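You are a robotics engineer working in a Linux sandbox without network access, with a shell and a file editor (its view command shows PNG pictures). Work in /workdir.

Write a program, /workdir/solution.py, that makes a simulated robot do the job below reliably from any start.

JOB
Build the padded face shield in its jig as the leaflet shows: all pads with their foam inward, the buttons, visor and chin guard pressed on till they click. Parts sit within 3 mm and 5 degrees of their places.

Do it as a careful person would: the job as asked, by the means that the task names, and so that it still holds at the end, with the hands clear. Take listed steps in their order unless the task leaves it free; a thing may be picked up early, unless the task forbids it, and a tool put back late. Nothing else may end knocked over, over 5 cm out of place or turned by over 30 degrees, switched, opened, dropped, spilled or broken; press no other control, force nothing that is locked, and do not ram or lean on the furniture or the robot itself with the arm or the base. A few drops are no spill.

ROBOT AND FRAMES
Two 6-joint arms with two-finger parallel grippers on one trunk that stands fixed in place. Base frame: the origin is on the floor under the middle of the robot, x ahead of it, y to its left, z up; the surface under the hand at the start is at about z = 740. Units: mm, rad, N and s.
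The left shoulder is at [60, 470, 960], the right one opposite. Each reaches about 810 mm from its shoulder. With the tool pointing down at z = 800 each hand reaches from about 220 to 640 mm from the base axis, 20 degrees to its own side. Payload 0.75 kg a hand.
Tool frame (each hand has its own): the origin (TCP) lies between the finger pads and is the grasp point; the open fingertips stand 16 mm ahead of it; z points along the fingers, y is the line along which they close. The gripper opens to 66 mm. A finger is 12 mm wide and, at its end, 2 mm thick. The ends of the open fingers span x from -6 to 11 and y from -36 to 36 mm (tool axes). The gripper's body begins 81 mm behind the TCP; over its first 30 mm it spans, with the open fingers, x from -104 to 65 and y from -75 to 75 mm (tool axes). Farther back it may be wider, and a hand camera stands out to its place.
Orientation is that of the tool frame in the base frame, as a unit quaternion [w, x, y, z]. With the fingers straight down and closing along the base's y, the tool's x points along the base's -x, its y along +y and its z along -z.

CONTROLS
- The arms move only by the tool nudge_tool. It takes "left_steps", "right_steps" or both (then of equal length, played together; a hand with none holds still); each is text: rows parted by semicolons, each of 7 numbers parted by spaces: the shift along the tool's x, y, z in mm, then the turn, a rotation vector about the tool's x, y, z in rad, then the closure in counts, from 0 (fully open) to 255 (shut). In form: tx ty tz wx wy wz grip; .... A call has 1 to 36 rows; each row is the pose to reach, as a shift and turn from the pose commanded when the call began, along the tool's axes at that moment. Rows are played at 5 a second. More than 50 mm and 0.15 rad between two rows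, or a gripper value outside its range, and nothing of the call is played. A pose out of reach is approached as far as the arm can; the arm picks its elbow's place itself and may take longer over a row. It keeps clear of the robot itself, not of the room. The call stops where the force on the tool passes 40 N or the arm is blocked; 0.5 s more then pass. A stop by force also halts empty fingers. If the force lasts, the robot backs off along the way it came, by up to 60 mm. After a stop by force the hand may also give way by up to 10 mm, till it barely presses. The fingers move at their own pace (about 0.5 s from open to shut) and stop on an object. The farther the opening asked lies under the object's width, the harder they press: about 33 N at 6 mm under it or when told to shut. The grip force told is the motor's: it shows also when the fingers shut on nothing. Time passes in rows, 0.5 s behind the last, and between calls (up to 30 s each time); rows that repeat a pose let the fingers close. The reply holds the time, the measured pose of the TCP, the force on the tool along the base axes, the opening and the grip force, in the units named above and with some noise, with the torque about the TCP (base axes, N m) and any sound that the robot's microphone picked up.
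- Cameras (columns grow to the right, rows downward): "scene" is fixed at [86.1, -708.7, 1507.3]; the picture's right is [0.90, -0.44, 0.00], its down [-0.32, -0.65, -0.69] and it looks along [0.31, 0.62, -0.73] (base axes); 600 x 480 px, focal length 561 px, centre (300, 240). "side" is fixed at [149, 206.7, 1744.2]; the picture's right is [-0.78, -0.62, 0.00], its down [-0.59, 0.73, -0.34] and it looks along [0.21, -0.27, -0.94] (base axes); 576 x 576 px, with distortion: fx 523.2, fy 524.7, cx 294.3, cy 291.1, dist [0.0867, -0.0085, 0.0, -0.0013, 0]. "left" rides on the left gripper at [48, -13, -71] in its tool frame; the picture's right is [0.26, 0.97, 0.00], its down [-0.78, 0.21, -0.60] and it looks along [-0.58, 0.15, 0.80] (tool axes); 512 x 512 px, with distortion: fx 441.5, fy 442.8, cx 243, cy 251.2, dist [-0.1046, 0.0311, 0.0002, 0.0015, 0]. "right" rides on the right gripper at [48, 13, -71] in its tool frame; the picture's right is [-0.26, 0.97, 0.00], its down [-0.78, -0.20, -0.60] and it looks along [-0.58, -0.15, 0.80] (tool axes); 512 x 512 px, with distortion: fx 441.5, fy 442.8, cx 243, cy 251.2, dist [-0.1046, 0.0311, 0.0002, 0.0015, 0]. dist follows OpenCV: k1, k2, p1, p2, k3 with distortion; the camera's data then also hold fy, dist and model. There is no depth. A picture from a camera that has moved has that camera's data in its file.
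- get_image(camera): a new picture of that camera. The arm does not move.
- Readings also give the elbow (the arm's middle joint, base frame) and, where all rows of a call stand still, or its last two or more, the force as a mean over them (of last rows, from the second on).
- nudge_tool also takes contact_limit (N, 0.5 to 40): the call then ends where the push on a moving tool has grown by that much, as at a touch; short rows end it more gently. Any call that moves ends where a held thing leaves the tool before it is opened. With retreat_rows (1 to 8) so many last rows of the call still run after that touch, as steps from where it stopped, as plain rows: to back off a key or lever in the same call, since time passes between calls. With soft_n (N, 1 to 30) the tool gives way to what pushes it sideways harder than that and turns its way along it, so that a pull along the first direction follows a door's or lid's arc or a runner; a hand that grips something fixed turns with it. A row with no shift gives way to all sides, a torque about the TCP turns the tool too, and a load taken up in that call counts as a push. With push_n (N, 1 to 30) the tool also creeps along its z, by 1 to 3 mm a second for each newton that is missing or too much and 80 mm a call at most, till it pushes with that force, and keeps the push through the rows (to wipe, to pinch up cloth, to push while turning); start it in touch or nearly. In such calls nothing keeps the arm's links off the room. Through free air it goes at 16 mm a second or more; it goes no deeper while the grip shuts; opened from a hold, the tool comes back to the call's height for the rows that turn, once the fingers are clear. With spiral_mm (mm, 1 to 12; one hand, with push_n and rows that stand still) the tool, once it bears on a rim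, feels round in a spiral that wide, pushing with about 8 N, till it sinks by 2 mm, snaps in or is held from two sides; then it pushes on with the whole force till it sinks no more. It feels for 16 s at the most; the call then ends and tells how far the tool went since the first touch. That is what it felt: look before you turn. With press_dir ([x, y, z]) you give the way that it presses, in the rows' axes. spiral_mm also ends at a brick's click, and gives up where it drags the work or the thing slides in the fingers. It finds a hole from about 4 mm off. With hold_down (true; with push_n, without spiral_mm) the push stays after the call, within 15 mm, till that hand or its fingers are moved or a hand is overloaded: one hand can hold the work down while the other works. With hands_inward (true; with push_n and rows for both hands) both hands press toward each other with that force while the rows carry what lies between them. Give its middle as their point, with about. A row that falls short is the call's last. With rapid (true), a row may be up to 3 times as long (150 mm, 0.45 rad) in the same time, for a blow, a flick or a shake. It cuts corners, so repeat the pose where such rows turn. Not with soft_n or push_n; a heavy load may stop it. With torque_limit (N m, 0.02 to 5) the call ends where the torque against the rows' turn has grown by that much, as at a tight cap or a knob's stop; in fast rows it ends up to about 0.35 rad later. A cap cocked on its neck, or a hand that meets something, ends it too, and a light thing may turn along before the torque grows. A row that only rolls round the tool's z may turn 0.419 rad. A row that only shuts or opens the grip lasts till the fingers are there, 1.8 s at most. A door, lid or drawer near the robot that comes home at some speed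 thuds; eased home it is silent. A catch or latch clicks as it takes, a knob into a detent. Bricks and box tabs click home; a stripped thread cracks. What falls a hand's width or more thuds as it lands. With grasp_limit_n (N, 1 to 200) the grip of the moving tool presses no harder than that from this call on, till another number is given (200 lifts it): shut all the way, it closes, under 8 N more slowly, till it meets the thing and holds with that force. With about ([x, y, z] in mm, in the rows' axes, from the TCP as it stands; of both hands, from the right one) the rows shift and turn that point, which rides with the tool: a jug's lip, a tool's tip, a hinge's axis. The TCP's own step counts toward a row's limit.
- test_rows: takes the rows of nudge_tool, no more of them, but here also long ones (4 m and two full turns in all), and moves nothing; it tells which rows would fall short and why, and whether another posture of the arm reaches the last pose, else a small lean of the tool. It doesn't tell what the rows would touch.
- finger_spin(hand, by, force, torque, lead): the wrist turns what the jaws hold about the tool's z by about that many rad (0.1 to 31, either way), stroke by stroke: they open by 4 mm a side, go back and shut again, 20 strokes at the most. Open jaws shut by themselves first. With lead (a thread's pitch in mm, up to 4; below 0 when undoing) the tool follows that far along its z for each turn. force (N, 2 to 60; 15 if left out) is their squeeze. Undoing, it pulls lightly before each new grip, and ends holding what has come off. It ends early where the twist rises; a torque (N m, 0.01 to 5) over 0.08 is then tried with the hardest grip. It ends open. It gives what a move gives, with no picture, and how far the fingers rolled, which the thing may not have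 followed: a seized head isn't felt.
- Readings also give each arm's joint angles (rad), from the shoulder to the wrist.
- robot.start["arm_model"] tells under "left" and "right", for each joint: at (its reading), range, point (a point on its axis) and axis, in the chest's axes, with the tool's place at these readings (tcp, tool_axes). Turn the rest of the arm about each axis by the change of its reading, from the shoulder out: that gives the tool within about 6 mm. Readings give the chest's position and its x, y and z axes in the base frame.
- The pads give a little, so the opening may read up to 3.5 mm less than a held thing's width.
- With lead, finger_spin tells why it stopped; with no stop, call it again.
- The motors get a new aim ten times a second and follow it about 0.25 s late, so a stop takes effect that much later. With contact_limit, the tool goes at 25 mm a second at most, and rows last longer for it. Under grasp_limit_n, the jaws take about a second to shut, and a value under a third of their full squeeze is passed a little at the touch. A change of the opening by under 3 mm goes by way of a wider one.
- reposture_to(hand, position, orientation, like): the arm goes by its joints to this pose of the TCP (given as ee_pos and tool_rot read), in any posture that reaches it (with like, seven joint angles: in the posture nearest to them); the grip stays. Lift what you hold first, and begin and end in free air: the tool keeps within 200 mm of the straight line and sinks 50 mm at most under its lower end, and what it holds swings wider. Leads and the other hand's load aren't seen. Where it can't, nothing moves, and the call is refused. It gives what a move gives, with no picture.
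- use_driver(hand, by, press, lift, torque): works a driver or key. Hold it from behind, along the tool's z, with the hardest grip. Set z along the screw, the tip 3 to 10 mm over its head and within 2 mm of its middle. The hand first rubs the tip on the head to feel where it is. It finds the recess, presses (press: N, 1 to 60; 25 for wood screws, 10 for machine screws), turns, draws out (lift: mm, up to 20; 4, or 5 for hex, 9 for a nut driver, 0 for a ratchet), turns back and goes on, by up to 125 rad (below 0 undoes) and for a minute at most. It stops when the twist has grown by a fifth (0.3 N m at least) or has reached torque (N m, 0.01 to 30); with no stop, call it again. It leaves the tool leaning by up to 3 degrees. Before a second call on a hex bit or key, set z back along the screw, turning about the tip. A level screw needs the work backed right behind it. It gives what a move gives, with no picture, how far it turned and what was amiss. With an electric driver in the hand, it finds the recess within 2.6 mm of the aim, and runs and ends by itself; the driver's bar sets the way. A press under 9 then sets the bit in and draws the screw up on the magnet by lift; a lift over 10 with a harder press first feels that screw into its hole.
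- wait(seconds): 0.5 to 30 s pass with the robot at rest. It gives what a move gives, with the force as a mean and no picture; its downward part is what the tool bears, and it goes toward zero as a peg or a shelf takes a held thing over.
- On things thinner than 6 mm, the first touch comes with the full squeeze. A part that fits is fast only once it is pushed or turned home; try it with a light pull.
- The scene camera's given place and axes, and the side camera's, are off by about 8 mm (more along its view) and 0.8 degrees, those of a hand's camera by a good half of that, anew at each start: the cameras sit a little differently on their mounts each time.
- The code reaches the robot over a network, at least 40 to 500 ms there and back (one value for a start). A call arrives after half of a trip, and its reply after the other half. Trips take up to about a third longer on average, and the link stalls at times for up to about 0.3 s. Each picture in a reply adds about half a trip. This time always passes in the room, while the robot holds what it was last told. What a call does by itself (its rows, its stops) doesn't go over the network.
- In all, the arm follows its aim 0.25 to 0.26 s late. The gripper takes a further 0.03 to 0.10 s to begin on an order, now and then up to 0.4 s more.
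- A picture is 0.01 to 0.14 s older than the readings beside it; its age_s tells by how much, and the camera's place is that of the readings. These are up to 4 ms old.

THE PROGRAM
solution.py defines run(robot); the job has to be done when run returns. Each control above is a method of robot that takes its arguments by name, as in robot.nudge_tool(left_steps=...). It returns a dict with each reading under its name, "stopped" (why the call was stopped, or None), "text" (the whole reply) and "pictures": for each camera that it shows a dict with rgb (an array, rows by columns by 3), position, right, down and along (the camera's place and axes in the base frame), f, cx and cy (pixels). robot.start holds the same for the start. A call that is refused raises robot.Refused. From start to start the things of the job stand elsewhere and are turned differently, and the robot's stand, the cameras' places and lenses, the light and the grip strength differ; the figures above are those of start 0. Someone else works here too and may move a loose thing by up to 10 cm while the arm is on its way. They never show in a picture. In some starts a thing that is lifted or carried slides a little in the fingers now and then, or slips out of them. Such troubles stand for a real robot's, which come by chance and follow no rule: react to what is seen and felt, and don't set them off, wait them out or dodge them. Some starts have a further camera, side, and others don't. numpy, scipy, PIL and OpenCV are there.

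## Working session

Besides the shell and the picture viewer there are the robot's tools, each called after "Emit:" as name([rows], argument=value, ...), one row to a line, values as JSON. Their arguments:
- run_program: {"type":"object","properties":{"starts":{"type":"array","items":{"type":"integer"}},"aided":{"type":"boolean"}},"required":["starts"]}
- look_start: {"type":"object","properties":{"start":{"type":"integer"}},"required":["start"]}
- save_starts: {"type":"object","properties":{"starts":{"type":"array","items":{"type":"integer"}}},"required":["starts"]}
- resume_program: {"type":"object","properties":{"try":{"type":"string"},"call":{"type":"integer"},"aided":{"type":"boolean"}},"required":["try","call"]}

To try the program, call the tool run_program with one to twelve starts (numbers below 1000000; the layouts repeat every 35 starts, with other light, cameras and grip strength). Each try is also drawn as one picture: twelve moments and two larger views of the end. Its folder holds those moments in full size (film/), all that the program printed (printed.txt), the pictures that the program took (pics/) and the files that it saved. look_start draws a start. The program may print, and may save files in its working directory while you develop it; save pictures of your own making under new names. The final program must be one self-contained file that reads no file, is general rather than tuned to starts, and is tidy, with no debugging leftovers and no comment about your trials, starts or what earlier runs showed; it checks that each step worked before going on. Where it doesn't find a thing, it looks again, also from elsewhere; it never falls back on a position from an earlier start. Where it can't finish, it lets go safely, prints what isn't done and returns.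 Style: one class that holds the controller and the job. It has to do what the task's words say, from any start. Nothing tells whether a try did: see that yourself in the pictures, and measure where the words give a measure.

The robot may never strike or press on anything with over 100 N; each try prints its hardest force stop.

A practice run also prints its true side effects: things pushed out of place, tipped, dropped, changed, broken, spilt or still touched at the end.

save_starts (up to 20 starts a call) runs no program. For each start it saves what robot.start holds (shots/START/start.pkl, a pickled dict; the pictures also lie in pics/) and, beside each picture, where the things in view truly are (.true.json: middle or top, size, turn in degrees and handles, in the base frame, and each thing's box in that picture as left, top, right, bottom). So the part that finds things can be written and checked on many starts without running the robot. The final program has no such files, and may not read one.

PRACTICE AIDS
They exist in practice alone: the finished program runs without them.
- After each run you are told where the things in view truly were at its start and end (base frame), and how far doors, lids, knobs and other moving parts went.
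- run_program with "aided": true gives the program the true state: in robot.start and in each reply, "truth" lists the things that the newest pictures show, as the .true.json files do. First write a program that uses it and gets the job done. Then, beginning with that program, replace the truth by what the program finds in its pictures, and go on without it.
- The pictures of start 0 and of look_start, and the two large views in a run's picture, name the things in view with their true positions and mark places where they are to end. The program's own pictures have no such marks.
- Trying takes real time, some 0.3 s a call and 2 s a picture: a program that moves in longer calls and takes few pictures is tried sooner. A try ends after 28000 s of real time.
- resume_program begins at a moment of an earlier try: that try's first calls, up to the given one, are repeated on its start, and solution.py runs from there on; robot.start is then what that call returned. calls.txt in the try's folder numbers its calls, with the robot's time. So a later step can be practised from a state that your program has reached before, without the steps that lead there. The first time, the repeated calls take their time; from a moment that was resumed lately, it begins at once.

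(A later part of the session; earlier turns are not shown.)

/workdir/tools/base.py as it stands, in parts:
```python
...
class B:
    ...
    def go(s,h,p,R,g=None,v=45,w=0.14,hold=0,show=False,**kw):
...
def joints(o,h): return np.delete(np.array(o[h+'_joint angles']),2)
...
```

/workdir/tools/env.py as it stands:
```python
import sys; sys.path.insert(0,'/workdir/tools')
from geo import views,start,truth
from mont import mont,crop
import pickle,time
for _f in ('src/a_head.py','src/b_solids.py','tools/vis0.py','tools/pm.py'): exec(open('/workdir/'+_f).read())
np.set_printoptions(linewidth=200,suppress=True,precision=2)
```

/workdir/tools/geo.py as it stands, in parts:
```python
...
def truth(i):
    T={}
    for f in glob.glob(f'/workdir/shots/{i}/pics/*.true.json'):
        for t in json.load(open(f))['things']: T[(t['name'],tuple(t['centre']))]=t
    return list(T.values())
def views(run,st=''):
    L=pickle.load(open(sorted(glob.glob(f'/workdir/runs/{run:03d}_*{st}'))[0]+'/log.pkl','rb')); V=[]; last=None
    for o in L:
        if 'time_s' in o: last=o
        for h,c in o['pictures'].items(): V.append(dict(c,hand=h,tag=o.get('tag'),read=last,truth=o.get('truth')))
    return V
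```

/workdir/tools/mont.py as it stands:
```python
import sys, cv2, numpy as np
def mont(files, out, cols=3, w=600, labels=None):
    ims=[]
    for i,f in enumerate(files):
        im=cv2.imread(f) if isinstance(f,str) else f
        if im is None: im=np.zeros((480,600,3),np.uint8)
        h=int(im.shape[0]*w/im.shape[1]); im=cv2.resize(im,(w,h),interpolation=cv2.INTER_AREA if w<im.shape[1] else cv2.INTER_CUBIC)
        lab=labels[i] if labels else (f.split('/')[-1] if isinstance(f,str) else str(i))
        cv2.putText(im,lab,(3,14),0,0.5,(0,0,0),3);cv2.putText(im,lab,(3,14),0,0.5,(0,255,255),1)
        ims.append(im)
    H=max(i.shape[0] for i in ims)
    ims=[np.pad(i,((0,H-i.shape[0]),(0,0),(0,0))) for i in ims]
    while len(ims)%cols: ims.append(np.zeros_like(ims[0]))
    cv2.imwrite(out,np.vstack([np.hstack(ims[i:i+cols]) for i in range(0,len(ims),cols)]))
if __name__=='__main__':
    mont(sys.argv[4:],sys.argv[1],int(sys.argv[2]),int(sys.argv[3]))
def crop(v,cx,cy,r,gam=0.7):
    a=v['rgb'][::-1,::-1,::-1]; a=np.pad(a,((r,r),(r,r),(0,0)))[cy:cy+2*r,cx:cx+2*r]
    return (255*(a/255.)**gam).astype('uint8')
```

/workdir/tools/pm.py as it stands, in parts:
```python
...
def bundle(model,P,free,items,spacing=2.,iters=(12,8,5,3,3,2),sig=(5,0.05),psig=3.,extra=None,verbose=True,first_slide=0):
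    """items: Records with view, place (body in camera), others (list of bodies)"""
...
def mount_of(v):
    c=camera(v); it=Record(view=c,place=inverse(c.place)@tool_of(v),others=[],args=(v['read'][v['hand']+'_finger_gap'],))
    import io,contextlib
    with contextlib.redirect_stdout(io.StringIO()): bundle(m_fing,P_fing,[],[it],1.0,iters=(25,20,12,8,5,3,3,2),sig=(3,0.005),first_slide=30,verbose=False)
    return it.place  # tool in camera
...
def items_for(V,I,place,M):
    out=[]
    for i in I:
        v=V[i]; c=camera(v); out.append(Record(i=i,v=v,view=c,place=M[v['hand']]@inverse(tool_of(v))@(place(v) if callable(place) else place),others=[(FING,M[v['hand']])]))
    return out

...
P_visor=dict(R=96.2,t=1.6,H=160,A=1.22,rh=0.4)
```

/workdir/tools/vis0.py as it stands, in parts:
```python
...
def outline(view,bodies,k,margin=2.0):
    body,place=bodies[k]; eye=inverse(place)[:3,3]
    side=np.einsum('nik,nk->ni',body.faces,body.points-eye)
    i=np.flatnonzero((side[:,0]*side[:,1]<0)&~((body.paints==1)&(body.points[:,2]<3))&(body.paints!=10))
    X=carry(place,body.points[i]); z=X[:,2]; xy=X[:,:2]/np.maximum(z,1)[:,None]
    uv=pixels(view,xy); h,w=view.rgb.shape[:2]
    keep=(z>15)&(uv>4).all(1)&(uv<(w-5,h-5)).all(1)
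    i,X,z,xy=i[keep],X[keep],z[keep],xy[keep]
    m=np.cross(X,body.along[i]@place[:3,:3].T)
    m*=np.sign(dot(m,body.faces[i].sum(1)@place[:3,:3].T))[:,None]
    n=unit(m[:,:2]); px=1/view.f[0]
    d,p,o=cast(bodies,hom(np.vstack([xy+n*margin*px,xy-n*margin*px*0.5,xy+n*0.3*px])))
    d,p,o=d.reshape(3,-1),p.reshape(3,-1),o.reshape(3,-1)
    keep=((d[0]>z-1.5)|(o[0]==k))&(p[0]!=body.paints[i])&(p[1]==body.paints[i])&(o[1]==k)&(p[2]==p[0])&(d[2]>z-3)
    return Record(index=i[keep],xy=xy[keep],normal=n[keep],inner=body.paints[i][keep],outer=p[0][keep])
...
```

View /workdir/v/a.png

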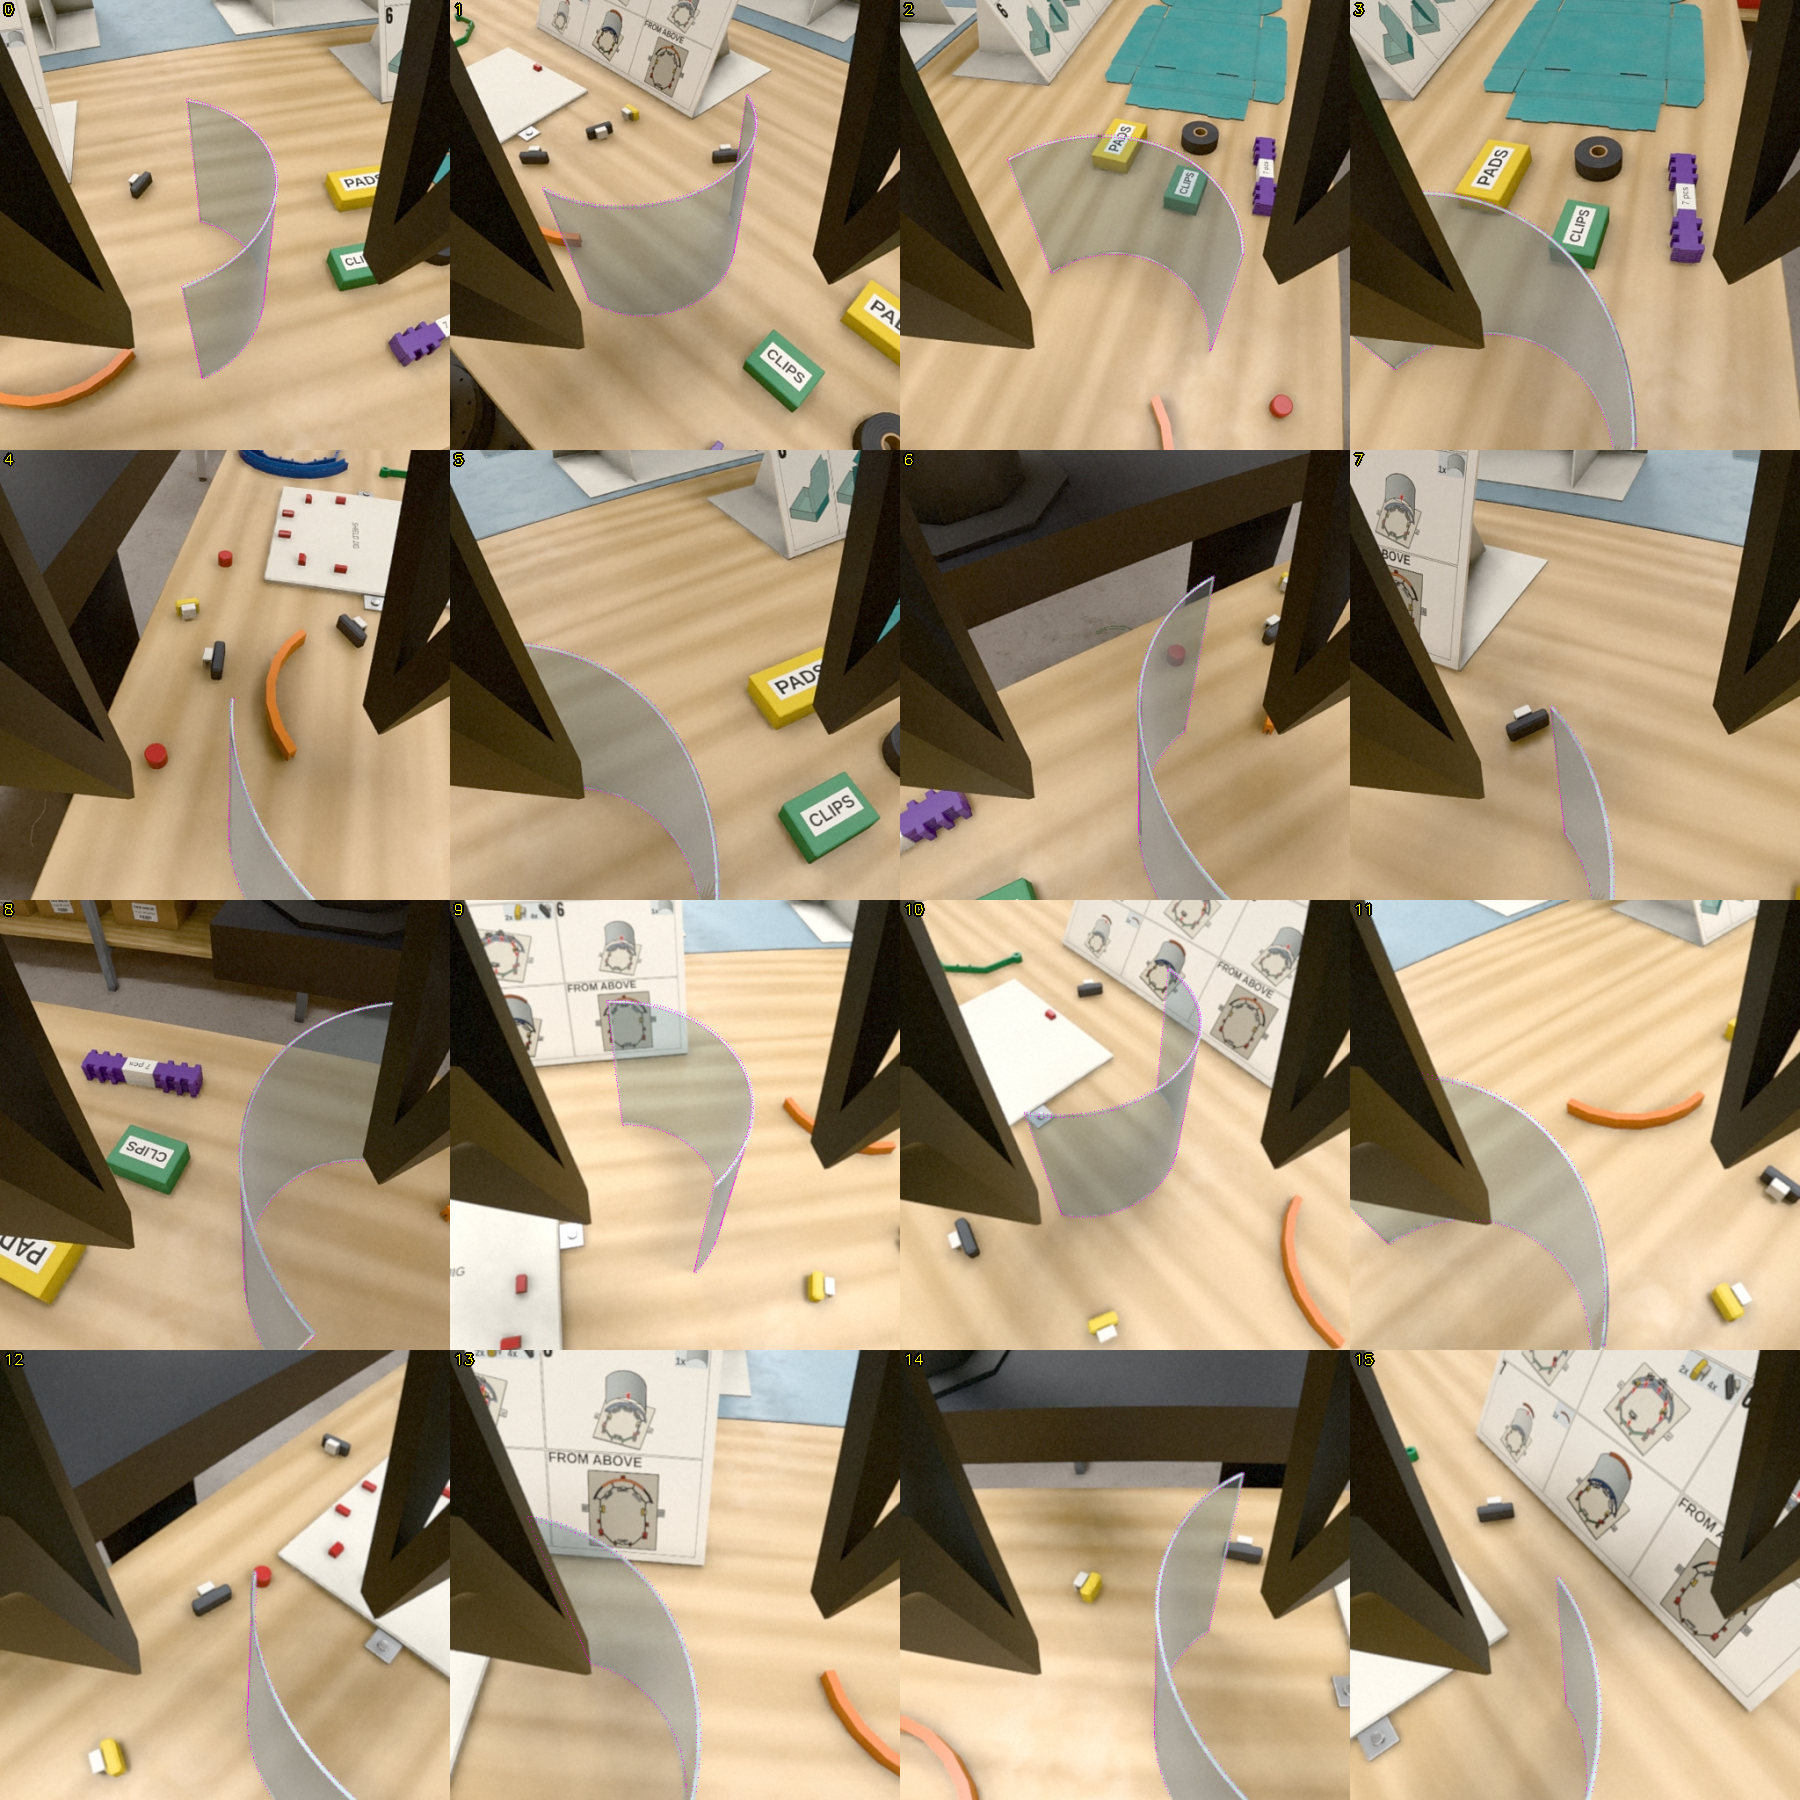

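```bash
cd /workdir; cat > /tmp/a.py <<'E'
exec(open('/workdir/tools/env.py').read())
its=[]
for st in ('start0','start1'):
    V=views(8,st); M={'right':mount_of(V[0])}
    t=[t for t in truth(int(st[-1])) if t['name']=='shield visor'][0]; c=t['centre']
    pl=flat(c[0],c[1],740,np.radians(t['yaw'])+np.pi/2)@shift(-64.7,0,0)
    its+=items_for(V,range(len(V)),pl,M)
P_visor.update(R=96,t=1.2,rh=1.5)
P=bundle(m_visor,P_visor,[],its,3.,iters=(25,20,12,8,5,3,3),first_slide=50,sig=(10,0.06),verbose=False)
P=bundle(m_visor,P,['H','t','A','rh'],its,3.,iters=(5,3,3,3,2,2),sig=(10,0.06))
E
python3 /tmp/a.py; mkdir -p old; cp -r src old/src0; sed -i 's|src/a_head.py|old/src0/a_head.py|; s|src/b_solids.py|old/src0/b_solids.py|' tools/env.py
cat > src/a_head.py <<'E'
"""Builds the padded face shield in its jig with two arms and their hand cameras.

The arms are soft and their readings are off, so everything is measured in pictures: models of the
parts are fitted to the edges that the hand cameras see, and one Kalman filter holds the errors of
the arms and cameras together with the poses of the parts.  Lengths are in mm, angles in rad.
"""

import functools
import itertools
from types import SimpleNamespace as Record

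import cv2
import numpy as np
from scipy.spatial import ConvexHull, cKDTree
from scipy.spatial.transform import Rotation

TABLE = 740.0


# ---------------------------------------------------------------- poses (4 x 4, single or stacked)

def pose(position=(0, 0, 0), axes=np.eye(3)):
    stack = np.broadcast_shapes(np.shape(position)[:-1], np.shape(axes)[:-2])
    matrix = np.zeros(stack + (4, 4))
    matrix[..., :3, :3], matrix[..., :3, 3], matrix[..., 3, 3] = axes, position, 1
    return matrix


def shift(x, y, z):
    return pose(np.stack(np.broadcast_arrays(x, y, z), -1))


def turn(axis, angle):
    """A pure turn about axis 0, 1 or 2."""
    i, j = (axis + 1) % 3, (axis + 2) % 3
    matrix = np.tile(np.eye(4), np.shape(angle) + (1, 1))
    matrix[..., i, i] = matrix[..., j, j] = np.cos(angle)
    matrix[..., j, i], matrix[..., i, j] = np.sin(angle), -np.sin(angle)
    return matrix


def flat(x, y, z=0.0, yaw=0.0):
    return shift(x, y, z) @ turn(2, yaw)


def inverse(matrix):
    axes = np.swapaxes(matrix[..., :3, :3], -1, -2)
    return pose(-(axes @ matrix[..., :3, 3:])[..., 0], axes)


def twist(vector):
    """The pose given by a shift and a rotation vector."""
    vector = np.array(vector, float)
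    axes = Rotation.from_rotvec(vector[..., 3:].reshape(-1, 3)).as_matrix()
    return pose(vector[..., :3], axes.reshape(vector.shape[:-1] + (3, 3)))


def untwist(matrix):
    turns = Rotation.from_matrix(matrix[..., :3, :3].reshape(-1, 3, 3)).as_rotvec()
    return np.concatenate([matrix[..., :3, 3], turns.reshape(matrix.shape[:-2] + (3,))], -1)


def adjoint(matrix):
    """Takes a small twist about this pose to the frame that the pose is given in."""
    axes = matrix[:3, :3]
    return np.block([[axes, np.cross(matrix[:3, 3], axes.T).T], [np.zeros((3, 3)), axes]])


def carry(matrix, points):
    """Rows of points, moved by a pose."""
    axes = np.swapaxes(matrix[..., :3, :3], -1, -2)
    return np.asarray(points, float) @ axes + matrix[..., None, :3, 3]


def heading(matrix):
    return np.arctan2(matrix[..., 1, 0], matrix[..., 0, 0])


def tilt(matrix):
    return np.arccos(np.clip(matrix[..., 2, 2], -1, 1))


def norm(vector):
    return np.linalg.norm(vector, axis=-1)


def unit(vector):
    return vector / (norm(vector)[..., None] + 1e-12)


def dot(a, b):
    return np.einsum("...i,...i", a, b)


def grid(*axes):
    return np.stack(np.meshgrid(*axes, indexing="ij"), -1)


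E
cat > src/b_solids.py <<'E'
# ---------------------------------------------------------------- solids made of convex pieces

COLOURS = {"wood": (190, 150, 95), "plate": (205, 203, 185), "blue": (25, 50, 105),
           "green": (25, 105, 35), "red": (140, 22, 18), "yellow": (170, 140, 15),
           "orange": (190, 85, 20), "black": (28, 28, 28), "white": (190, 182, 165),
           "finger": (22, 17, 8), "glass": (135, 125, 100), "rim": (150, 170, 170)}
PAINTS = list(COLOURS)


def block(low, high, bevel=0.0):
    """Corner points of a box with bevelled edges."""
    middle, half = np.add(low, high) / 2, np.subtract(high, low) / 2
    signs = np.array(list(itertools.product((-1, 1), repeat=3)))
    insets = bevel * (1 - np.eye(3)) if bevel else np.zeros((1, 3))
    return np.vstack([middle + signs * (half - inset) for inset in insets])


def bar(start, end, width, bottom, top, bevel=0.55):
    """A box that stands on the line between two points of the plane."""
    along = np.subtract(end, start)
    place = flat(*start, 0, np.arctan2(along[1], along[0]))
    return carry(place, block((0, -width / 2, bottom), (norm(along), width / 2, top), bevel))


def lathe(middle, profile, sides=20):
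    """A round piece from (radius, height) pairs."""
    angles = np.arange(sides) * 2 * np.pi / sides
    return np.array([(middle[0] + r * np.cos(a), middle[1] + r * np.sin(a), z)
                     for r, z in profile for a in angles])


def arc(radii, heights, half_angle, count, centre=0.0):
    """A wall of straight pieces along an arc that bulges toward +x."""
    angles = np.linspace(-half_angle, half_angle, count + 1)
    return [np.array([(centre + r * np.cos(a), r * np.sin(a), z)
                      for r, z, a in itertools.product(radii, heights, ends)])
            for ends in zip(angles, angles[1:])]


def mirrored(pieces):
    return list(pieces) + [piece * (1, -1, 1) for piece in pieces]


def thinned(points, spacing):
    return points[np.unique(np.round(points / spacing), axis=0, return_index=True)[1]]


def convex(points):
    """Corners and planes of the points' hull."""
    hull = ConvexHull(points)
    return Record(corners=points[hull.vertices], planes=np.unique(hull.equations.round(5), axis=0))


def hull_edges(points, spacing):
    """Rows of: a point on an edge of the hull, the edge's way, the normals of its two faces."""
    hull, rows = ConvexHull(points), []
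    normals = hull.equations[:, :3]
    for i, k in itertools.product(range(len(normals)), range(3)):
        j = hull.neighbors[i, k]
        if j > i and normals[i] @ normals[j] < 0.9999:
            a, b = points[np.delete(hull.simplices[i], k)]
            count, way = max(1, round(norm(b - a) / spacing)), unit(b - a)
            rows += [(a + (b - a) * (n + 0.5) / count, way, normals[i], normals[j])
                     for n in range(count)]
    return np.array(rows)


def solid(spacing, lowest_edge=-np.inf, **painted):
    """A model from lists of convex pieces, each under the name of its paint."""
    pieces = [piece for group in painted.values() for piece in group]
    paints = np.array([PAINTS.index(paint) for paint, group in painted.items() for _ in group])
    planes = [convex(piece).planes for piece in pieces]
    middles = np.array([(piece.min(0) + piece.max(0)) / 2 for piece in pieces])
    edges = [hull_edges(piece, spacing) for piece in pieces]
    edge_paints, edges = np.repeat(paints, [len(rows) for rows in edges]), np.vstack(edges)
    used = edges[:, 0, 2] > lowest_edge
    return Record(pieces=pieces, paints=paints, middles=middles, hull=convex(np.vstack(pieces)),
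                  radii=np.array([norm(p - middle).max() for p, middle in zip(pieces, middles)]),
                  planes=np.array([np.resize(p, (max(map(len, planes)), 4)) for p in planes], "f4"),
                  points=edges[used, 0], ways=edges[used, 1], faces=edges[used, 2:],
                  edge_paints=edge_paints[used], cloud=thinned(edges[:, 0], 1.3 * spacing))


def cast(bodies, rays):
    """Depth, paint and index of the first body on each ray; bodies: (solid, pose in the camera)."""
    depth = np.full(len(rays), np.inf)
    paint, owner = np.zeros(len(rays), int), np.full(len(rays), -1)
    for index, (body, place) in enumerate(bodies):
        origin, local = inverse(place)[:3, 3], rays @ place[:3, :3]
        to_middles = body.middles - origin
        ahead = unit(local) @ to_middles.T
        ray, piece = np.nonzero((dot(to_middles, to_middles) - ahead ** 2 < body.radii ** 2)
                                & (ahead > -body.radii))
        slope = np.einsum("nfk,nk->nf", body.planes[piece, :, :3], local[ray].astype("f4"))
        outside = (body.planes[:, :, :3] @ origin + body.planes[:, :, 3]).astype("f4")[piece]
        crossing = -outside / np.where(slope == 0, 1e-9, slope)
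        enter = np.where(slope < 0, crossing, 0).max(1, initial=0)
        leave = np.where(slope >= 0, crossing, np.inf).min(1, initial=np.inf)
        hits = np.flatnonzero((enter < leave) & (enter < depth[ray]))
        hits = hits[np.argsort(-enter[hits])]
        depth[ray[hits]] = enter[hits]
        paint[ray[hits]] = body.paints[piece[hits]]
        owner[ray[hits]] = index
    return depth, paint, owner


def distance_to(shape, places, cloud, cap=30.0):
    """How near the cloud of points comes to a convex shape, at each of its places."""
    corners = carry(places, shape.corners)
    low, high = corners.min(1) - cap, corners.max(1) + cap
    cloud = cloud[((cloud > low.min(0)) & (cloud < high.max(0))).all(1)]
    i, j = np.nonzero(((cloud > low[:, None]) & (cloud < high[:, None])).all(2))
    local = np.einsum("nk,nkj->nj", cloud[j] - places[i, :3, 3], places[i, :3, :3])
    least = np.full(len(places), cap)
    np.minimum.at(least, i, (local @ shape.planes[:, :3].T + shape.planes[:, 3]).max(1))
    return least


E
cat > src/c_parts.py <<'E'
# ---------------------------------------------------------------- the jig and the parts

PLATE = 8.0                       # thickness of the jig's plate
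RADIUS = 96.4                     # of the frame's channel and the chin guard
PIN, BEND, BROW = np.array([(-68.0, 72.0), (33.9, 72.0), (76.0, 30.0)])
DIAGONAL = (BEND + BROW) / 2
STRAP_BACK = -37.9


def jig_solid():
    def guide(x, y, yaw):
        profile = ((0, 0), (0, 3.2), (2.8, 7.4), (8.7, 7.4), (8.7, 0))
        points = [(a, b, z) for a, z in profile for b in (-6.9, 6.9)]
        return carry(flat(x, y, PLATE, yaw), points)

    support = block((-115.4, 21.15, PLATE), (-99.7, 28.85, PLATE + 7.8), 1.3)
    return solid(2.0, lowest_edge=3.0, plate=[block((-122.5, -110, 0), (122.5, 110, PLATE), 1.5)],
                 red=[guide(103.7, 0, 0)]
                 + mirrored([guide(-37.5, 74.5, np.pi / 2), guide(-77.9, 72, np.pi), support]))


def nubs(middle, way, top):
    """The two stops on a band between which a pad sits."""
    return [bar(middle + side * 7.9 * unit(way), middle + side * 11.8 * unit(way), 3.3, top - 1,
                top + 2.8) for side in (-1, 1)]


def frame_solid():
    def strut(start, angle):
        return bar(start, (4 + 94.4 * np.cos(angle), 94.4 * np.sin(angle)), 3.6, 0, 8.1)

    half = [bar((-54.4, 72), BEND, 3.3, 0, 16), bar(PIN, (-52.4, 72), 3.3, 0, 7.8),
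            bar(BEND, BROW, 3.3, 0, 16), *nubs(DIAGONAL, BROW - BEND, 16),
            *nubs(np.array([4.0, 72.0]), BEND - PIN, 16), strut(BEND, 1.177), strut(BROW, 0.394),
            lathe(PIN, ((6.5, 0), (7.3, 0.8), (7.3, 7), (6.5, 7.8))),
            lathe(PIN, ((2.8, 3), (2.8, 25.6), (1.6, 26.8)), 12),
            carry(flat(4, 0, 0, 1.221), block((RADIUS - 3.6, 1.35, 0), (RADIUS + 3.7, 4.2, 11.2)))]
    channel = [piece for radii, top in (((-3.6, -2.6), 17.3), ((2.4, 3.5), 13.4), ((-3, 3), 3))
               for piece in arc(np.add(radii, RADIUS), (0, top), 1.221, 10, 4)]
    brow = [bar(BROW * (1, -1), BROW, 3.3, 0, 16), *nubs(BROW * (1, 0), BROW * (0, 1), 16)]
    return solid(2.0, blue=mirrored(half) + brow + channel)


def strap_solid():
    ring, bend = np.array([0.0, 72.0]), np.array([STRAP_BACK, 33.0])
    half = [bar(ring + 5 * unit(bend - ring), bend, 3.2, 0, 11.8), lathe(ring, ((7.3, 0), (7.3, 12)))]
    back = [bar(bend * (1, -1), bend, 3.2, 0, 11.8), *nubs(bend * (1, 0), ring, 11.8)]
    return solid(1.5, green=mirrored(half) + back)


def pad_solid(half_length, paint):
    """The clip's middle is the origin; the foam is on the +y side."""
    clip = [block((-6.8, -3.9, 15.5), (6.8, 3.9, 17.6), 0.45),
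            *mirrored([block((-6.8, 1.9, 4), (6.8, 3.9, 16))])]
    foam = [block((-half_length, 3.9, 0), (half_length, 14, 17), 2.05)]
    return solid(1.0, white=clip, **{paint: foam})


def button_solid():
    return solid(1.0, red=[lathe((0, 0), ((8.5, 0), (8.5, 12), (7.7, 12.8)), 40)])


def visor_solid():
    def wall(bottom, top):
        return arc((95.4, 96.6), (bottom, top), 1.222, 30, -RADIUS)

    return solid(3.0, glass=wall(0, 159.3), rim=wall(159.3, 160.8))


def guard_solid():
    return solid(1.5, orange=arc((RADIUS - 3.86, RADIUS + 3.86), (0, 14.9), 0.733, 6, -RADIUS))


def grips(spots, height, lowest):
    """Ways to hold a part. Spots: x, y, the yaw of the fingers' plane, the width, the opening.

    The fingers lean about their closing line, pass through the spot at this height and end just
    above the lowest level.
    """
    rows = np.array([(*spot, flip, lean) for spot in spots for flip in (0, np.pi)
                     for lean in np.radians(np.arange(-49, 50, 7))])
    x, y, yaw, width, opening, flip, lean = rows.T
    beyond = (height - lowest - 5 * np.abs(np.sin(lean))) / np.cos(lean)
    tools = flat(x, y, height, yaw + flip) @ turn(1, np.pi + lean) @ shift(-3, 0, beyond - 16)
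    return Record(tools=tools, width=width, opening=opening, lean=lean)


def on_arc(angles, radius, width, opening):
    return [(radius * np.cos(a) - RADIUS, radius * np.sin(a), a + np.pi / 2, width, opening)
            for a in angles]


def both_sides(spots):
    return spots + [(x, -y, -yaw, *rest) for x, y, yaw, *rest in spots]


def pad_kind(half_length, paint, count):
    spots = [(0, 5, 0, 18, 30), (0, 9.5, np.pi / 2, 2 * half_length, 2 * half_length + 12)]
    return Record(solid=pad_solid(half_length, paint), paint=paint, count=count,
                  grips=grips(spots, 11, 4), keys=[(-7, 0, 3), (7, 0, 3)])


def part_kinds():
    """For each kind: its model, how it may be held, and the points that have to meet their places."""
    frame_spots = both_sides([(x, 72, 0, 3.3, 18) for x in (-16, 4, 20)]
                             + [(*DIAGONAL, -np.pi / 4, 3.3, 14)]) + [(76, 0, np.pi / 2, 3.3, 14)]
    strap_spots = both_sides([(-20, 51.4, 0.8, 3.2, 18), (STRAP_BACK, 0, np.pi / 2, 3.2, 18)])[:3]
    return {
        "jig": Record(solid=jig_solid(), paint="plate", count=1),
        "frame": Record(solid=frame_solid(), paint="blue", count=1, grips=grips(frame_spots, 10, 3),
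                        keys=[(104, 0, 0), (-68, 72, 0), (-68, -72, 0)]),
        "strap": Record(solid=strap_solid(), paint="green", count=1, grips=grips(strap_spots, 8, 2),
                        keys=[(0, 72, 0), (0, -72, 0), (STRAP_BACK, 0, 0)]),
        "button": Record(solid=button_solid(), paint="red", count=2,
                         grips=grips([(0, 0, 0, 17, 30)], 8, 2.5), keys=[(0, 0, 0)]),
        "wide pad": pad_kind(18, "black", 4),
        "temple pad": pad_kind(12, "yellow", 2),
        "visor": Record(solid=visor_solid(), paint="glass", count=1,
                        grips=grips(on_arc(np.linspace(-0.9, 0.9, 7), 96, 1.5, 22), 148, 138),
                        keys=[(0, 0, 0), (-63, 90, 0), (-63, -90, 0)]),
        "chin guard": Record(solid=guard_solid(), paint="orange", count=1,
                             grips=grips(on_arc(np.linspace(-0.61, 0.61, 6), 95.7, 7.7, 22), 9, 2.5),
                             keys=[(0, 0, 0), (-25, 64, 0), (-25, -64, 0)])}


E
cat > src/d_arm.py <<'E'
# ---------------------------------------------------------------- the arms

UPPER_ARM, FOREARM, HAND = np.array([60.0, 0.0, 300.0]), 300.0, 200.0
FULL_REACH = 601.0                # of the wrist from the shoulder
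FINGERTIPS = shift(3, 0, 13)      # where the fingers bear on a part, in the tool frame
CLOSURES = ((0, 10, 19, 35, 50, 66), (255, 220, 180, 120, 60, 0))   # opening against counts
OPEN, SHUT = 66.0, 0.0

# What the filter holds for an arm, and how far each entry may be off.
OFFSETS, SAG, BASE, FLANGE, DRIFT, MOUNT = (slice(a, b) for a, b in itertools.pairwise(
    (0, 6, 9, 15, 21, 27, 33)))
DRIFT_SPREAD = np.repeat((0.7, 0.004), 3)
ARM_SPREAD = np.r_[[0.04] * 6, [0.012] * 3, np.repeat((3, 0.006, 1.5, 0.01), 3), DRIFT_SPREAD,
                   np.repeat((4.5, 0.006), 3)]


def shoulder(side):
    """Side is -1 for the left arm and 1 for the right."""
    return np.array([60.0, -470.0 * side, 960.0])


def forward(side, joints):
    """The poses of the forearm (at the wrist) and of the tool."""
    waist, lift, elbow, roll, pitch, spin = np.moveaxis(joints, -1, 0)
    forearm = (pose(shoulder(side)) @ turn(2, side * waist) @ turn(1, lift) @ pose(UPPER_ARM)
               @ turn(1, elbow) @ shift(0, 0, FOREARM))
    wrist = turn(2, side * roll) @ turn(1, pitch) @ turn(2, side * spin)
    return forearm, forearm @ wrist @ shift(0, 0, HAND)


def wrist_from_shoulder(side, tools):
    return tools[..., :3, 3] - HAND * tools[..., :3, 2] - shoulder(side)


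def backward(side, tools):
    """The joints for tool poses; one out of reach is approached as far as it can be."""
    wrist = wrist_from_shoulder(side, tools)
    far, upper = np.clip(norm(wrist), 60, FULL_REACH), norm(UPPER_ARM)
    crook = np.arctan2(UPPER_ARM[0], UPPER_ARM[2])
    waist = np.arctan2(wrist[..., 1], wrist[..., 0])
    lift = (np.arctan2(norm(wrist[..., :2]), wrist[..., 2]) - crook
            - np.arccos((upper ** 2 + far ** 2 - FOREARM ** 2) / (2 * upper * far)))
    elbow = crook + np.arccos((far ** 2 - upper ** 2 - FOREARM ** 2) / (2 * upper * FOREARM))
    rest = inverse(turn(2, waist) @ turn(1, lift + elbow)) @ tools
    return np.stack([side * waist, lift, elbow, side * np.arctan2(rest[..., 1, 2], rest[..., 0, 2]),
                     tilt(rest), side * np.arctan2(rest[..., 2, 1], -rest[..., 2, 0])], -1)


def joint_errors(errors, joints):
    """How far the true joints lie from their readings: offsets, and sag under the arm's weight."""
    lift, elbow, pitch = joints[..., 1], joints[..., 2], joints[..., 4]
    hand = np.sin(lift + elbow + pitch)
    fore = np.sin(lift + elbow) + 0.4 * hand
    levers = np.stack([np.sin(lift + 0.2) + 0.7 * fore, fore, hand], -1)
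    return errors[..., OFFSETS] + (errors[..., SAG] * levers) @ np.eye(6)[[1, 2, 4]]


def strain(side, tools, joints):
    """How awkward each posture is; infinite where the arm should not go."""
    far = norm(wrist_from_shoulder(side, tools))
    waist, lift, elbow, roll, pitch, spin = np.moveaxis(joints, -1, 0)
    allowed = ((far < 598) & (abs(waist) < 1.9) & (lift > -1.5) & (lift < 1.17) & (elbow < 2.7)
               & (abs(roll) < 1.6) & (pitch > 0.3) & (pitch < 2.1) & (abs(spin) < 2.92))
    cost = ((np.maximum(far - 560, 0) / 32) ** 2 + (np.maximum(0.8 - pitch, 0) / 0.4) ** 2
            + (roll / 1.5) ** 2 + (np.maximum(abs(spin) - 2.6, 0) / 0.3) ** 2)
    return np.where(allowed, cost, np.inf)


def finger_pieces(opening, margin=0.0):
    """The two fingers, each a wedge."""
    sections = ((16, (-1.85 - margin, 8.15 + margin), (0, 1.6 + margin / 2)),
                (-60, (-28.1 - margin, 23.6 + margin), (7, 33.85 + margin)))
    return mirrored([np.array([(x, opening / 2 + y, z) for z, xs, ys in sections
                               for x in xs for y in ys])])


@functools.lru_cache(maxsize=None)
def fingers_solid(opening):
    return solid(1.5, finger=finger_pieces(opening))


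@functools.lru_cache(maxsize=None)
def finger_shapes(opening):
    return [convex(piece) for piece in finger_pieces(opening, 1.5)]


HAND_SHAPES = [convex(block(*corners)) for corners in (
    ((-104, -35, -111), (65, 35, -81)), ((-35, -75, -111), (40, 75, -62)),
    ((38, -28, -81), (60, 28, -62)), ((-60, -50, -230), (45, 50, -111)))]
FOREARM_SHAPE = convex(block((-35, -45, -FOREARM), (35, 45, 20)))


E
cat > src/e_vision.py <<'E'
# ---------------------------------------------------------------- fitting models to pictures

def tones(rgb):
    """Two colour ratios and the brightness, as logarithms: light and shade change them little."""
    red, green, blue = np.moveaxis(np.log(rgb + 12), -1, 0)
    return np.stack([red - green, blue - green, 0.3 * green], -1)


TONES = tones(np.array(list(COLOURS.values()), float))


def read_view(picture):
    rgb = picture["rgb"].astype("f4")
    return Record(rgb=rgb, tones=tones(cv2.GaussianBlur(rgb, (0, 0), 1.2)),
                  size=np.array(rgb.shape[1::-1]), centre=np.array([picture["cx"], picture["cy"]]),
                  focal=np.array([picture["f"], picture.get("fy", picture["f"])]),
                  lens=np.array(picture.get("dist", [0] * 5), float))


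def pixels(view, xy):
    """Where rays (x, y, 1) of the camera fall in its picture."""
    x, y = xy[..., 0], xy[..., 1]
    k1, k2, p1, p2, k3 = view.lens
    square = np.minimum(x * x + y * y, 1.5)
    gain = 1 + square * (k1 + square * (k2 + square * k3))
    return view.centre + view.focal * np.stack(
        [x * gain + 2 * p1 * x * y + p2 * (square + 2 * x * x),
         y * gain + 2 * p2 * x * y + p1 * (square + 2 * y * y)], -1)


def project(view, points, border=4):
    """The rays to points of the camera's frame, and which of them lie in the picture."""
    xy = points[..., :2] / np.maximum(points[..., 2:], 1)
    spots = pixels(view, xy)
    return xy, (points[..., 2] > 15) & ((spots > border) & (spots < view.size - 1 - border)).all(-1)


def rays(xy):
    return np.concatenate([xy, np.ones(xy.shape[:-1] + (1,))], -1)


def sample(image, spots):
    return cv2.remap(image, spots.astype("f4"), None, cv2.INTER_LINEAR,
                     borderMode=cv2.BORDER_REPLICATE)


def outline(view, body, place, others):
    """Points where the body should show against another paint.

    With each come its outward normal in the picture, the step in tone that is expected there, and
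    how many pixels it moves along the normal for each entry of a small twist of the body.
    """
    facing = np.einsum("nik,nk->ni", body.faces, body.points - inverse(place)[:3, 3])
    index = np.flatnonzero(facing[:, 0] * facing[:, 1] < 0)
    points = carry(place, body.points[index])
    xy, inside = project(view, points)
    index, points, xy = index[inside], points[inside], xy[inside]
    planes = np.cross(points, body.ways[index] @ place[:3, :3].T)
    planes *= np.sign(dot(planes, body.faces[index].sum(1) @ place[:3, :3].T))[:, None]
    normals, far, own = unit(planes[:, :2]), points[:, 2], body.edge_paints[index]
    beside = np.vstack([xy + normals * step / view.focal[0] for step in (2, -1, 0.3)])
    depth, paint, owner = (a.reshape(3, -1) for a in cast([(body, place)] + others, rays(beside)))
    steps = TONES[own] - TONES[paint[0]]
    keep = (((depth[0] > far - 1.5) | (owner[0] == 0)) & (paint[1] == own) & (owner[1] == 0)
            & (paint[2] == paint[0]) & (depth[2] > far - 3) & (norm(steps) > 0.12))
    pull = np.c_[normals, -dot(normals, xy)] * (view.focal[0] / far[:, None]) @ place[:3, :3]
    slopes = np.c_[pull, np.cross(body.points[index], pull)]
    return Record(xy=xy[keep], normals=normals[keep], slopes=slopes[keep],
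                  steps=steps[keep] / dot(steps, steps)[keep, None])


def slide(view, line, reach):
    """The shift in the picture, up to the reach, at which the outline fits best."""
    some = slice(None, None, max(1, len(line.xy) // 200))
    spots, normals = pixels(view, line.xy[some]), line.normals[some]
    span = 2.0 * np.arange(-(reach // 2), reach // 2 + 1)
    shifts = grid(span, span).reshape(-1, 2)
    inner, outer = (sample(view.tones, (spots + side * normals)[:, None] + shifts)
                    for side in (-2.5, 2.5))
    score = np.clip(dot(inner - outer, line.steps[some, None]), -0.3, 0.8).mean(0)
    return shifts[np.argmax(score * (1 - 0.15 * (norm(shifts) / reach) ** 2))]


def find_edges(view, line, reach):
    """How many pixels outside each point of the outline the edge lies, and whether there is one."""
    span = np.arange(-reach - 3, reach + 3.01, 0.5)
    across = line.xy[:, None] + line.normals[:, None] * span[:, None] / view.focal[0]
    profiles = sample(view.rgb, pixels(view, across))
    level = dot(tones(profiles), line.steps[:, None])
    drops, span = level[:, 4:-8] - level[:, 8:-4], span[6:-6]
    best = np.argmax(np.minimum(drops, 1.2) * (1 - 0.4 * (span / (reach + 1)) ** 2), 1)
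    rows = np.arange(len(best))
    window = profiles[rows[:, None], best[:, None] + np.arange(13)]
    inner, outer = window[:, :3].mean(1), window[:, -3:].mean(1)
    shading = (9 * np.eye(3) + 0.09 * inner[:, :, None] * inner[:, None]
               + 0.003 * outer[:, :, None] * outer[:, None])
    weights = np.linalg.solve(shading, (outer - inner)[..., None])[..., 0]
    contrast = dot(weights, outer - inner) + 1e-9
    blend = dot(window[:, 2:-2] - inner[:, None], weights[:, None]) / contrast[:, None]
    offsets = span[best] + 0.5 * (0.5 - np.clip(blend, -0.1, 1.1)).sum(1)
    return offsets, (drops[rows, best] > 0.2) & (contrast > 30)


def fit(view, body, expected, spread, others):
    """Fits a body to the picture's edges, from its expected pose and that pose's covariance.

    Gives the twist found, what the edges tell about it, and the share of the outline that was seen;
    None where too little of the body is in view.
    """
    line = outline(view, body, expected, others)
    if len(line.xy) < 12:
        return None
    trust, found = np.linalg.inv(spread + np.diag(np.repeat((1e-4, 1e-8), 3))), np.zeros(6)
    doubt = np.sqrt(np.percentile(dot(line.slopes @ spread, line.slopes), 90))
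    reaches = [r for r in (16, 10, 6) if r < 4 * doubt] + [4, 3, 2]
    if doubt > 2.5:
        moved = line.normals @ slide(view, line, min(3.5 * doubt, 80))
        found = np.linalg.solve(trust + line.slopes.T @ line.slopes / 9, line.slopes.T @ moved / 9)
    for reach in reaches:
        if found.any():
            line = outline(view, body, expected @ twist(found), others)
        if len(line.xy) < 12:
            return None
        offsets, seen = find_edges(view, line, reach)
        change, noise = np.zeros(6), max(0.7, reach / 4)
        for width in (reach / 2, reach / 3, max(reach / 5, 0.6)):
            weights = seen / (1 + ((offsets - line.slopes @ change) / width) ** 2) / noise ** 2
            told = line.slopes.T @ (line.slopes * weights[:, None])
            change = np.linalg.solve(told + trust, line.slopes.T @ (weights * offsets) - trust @ found)
        found = untwist(twist(found) @ twist(change))
    close = seen & (abs(offsets - line.slopes @ change) < 1.2)
    return Record(twist=found, told=told, pull=(told + trust) @ found, share=close.mean(),
                  count=close.sum(), surprise=found @ trust @ found, line=line)


E
```

```text
5 med 0.293 0.48
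3 med 0.313 0.44
3 med 0.276 0.43
3 med 0.267 0.43
2 med 0.257 0.44
2 med 0.25 0.4
H=161.549(0.16), t=1.181(0.01), A=1.223(0.00), rh=1.616(0.05)
```

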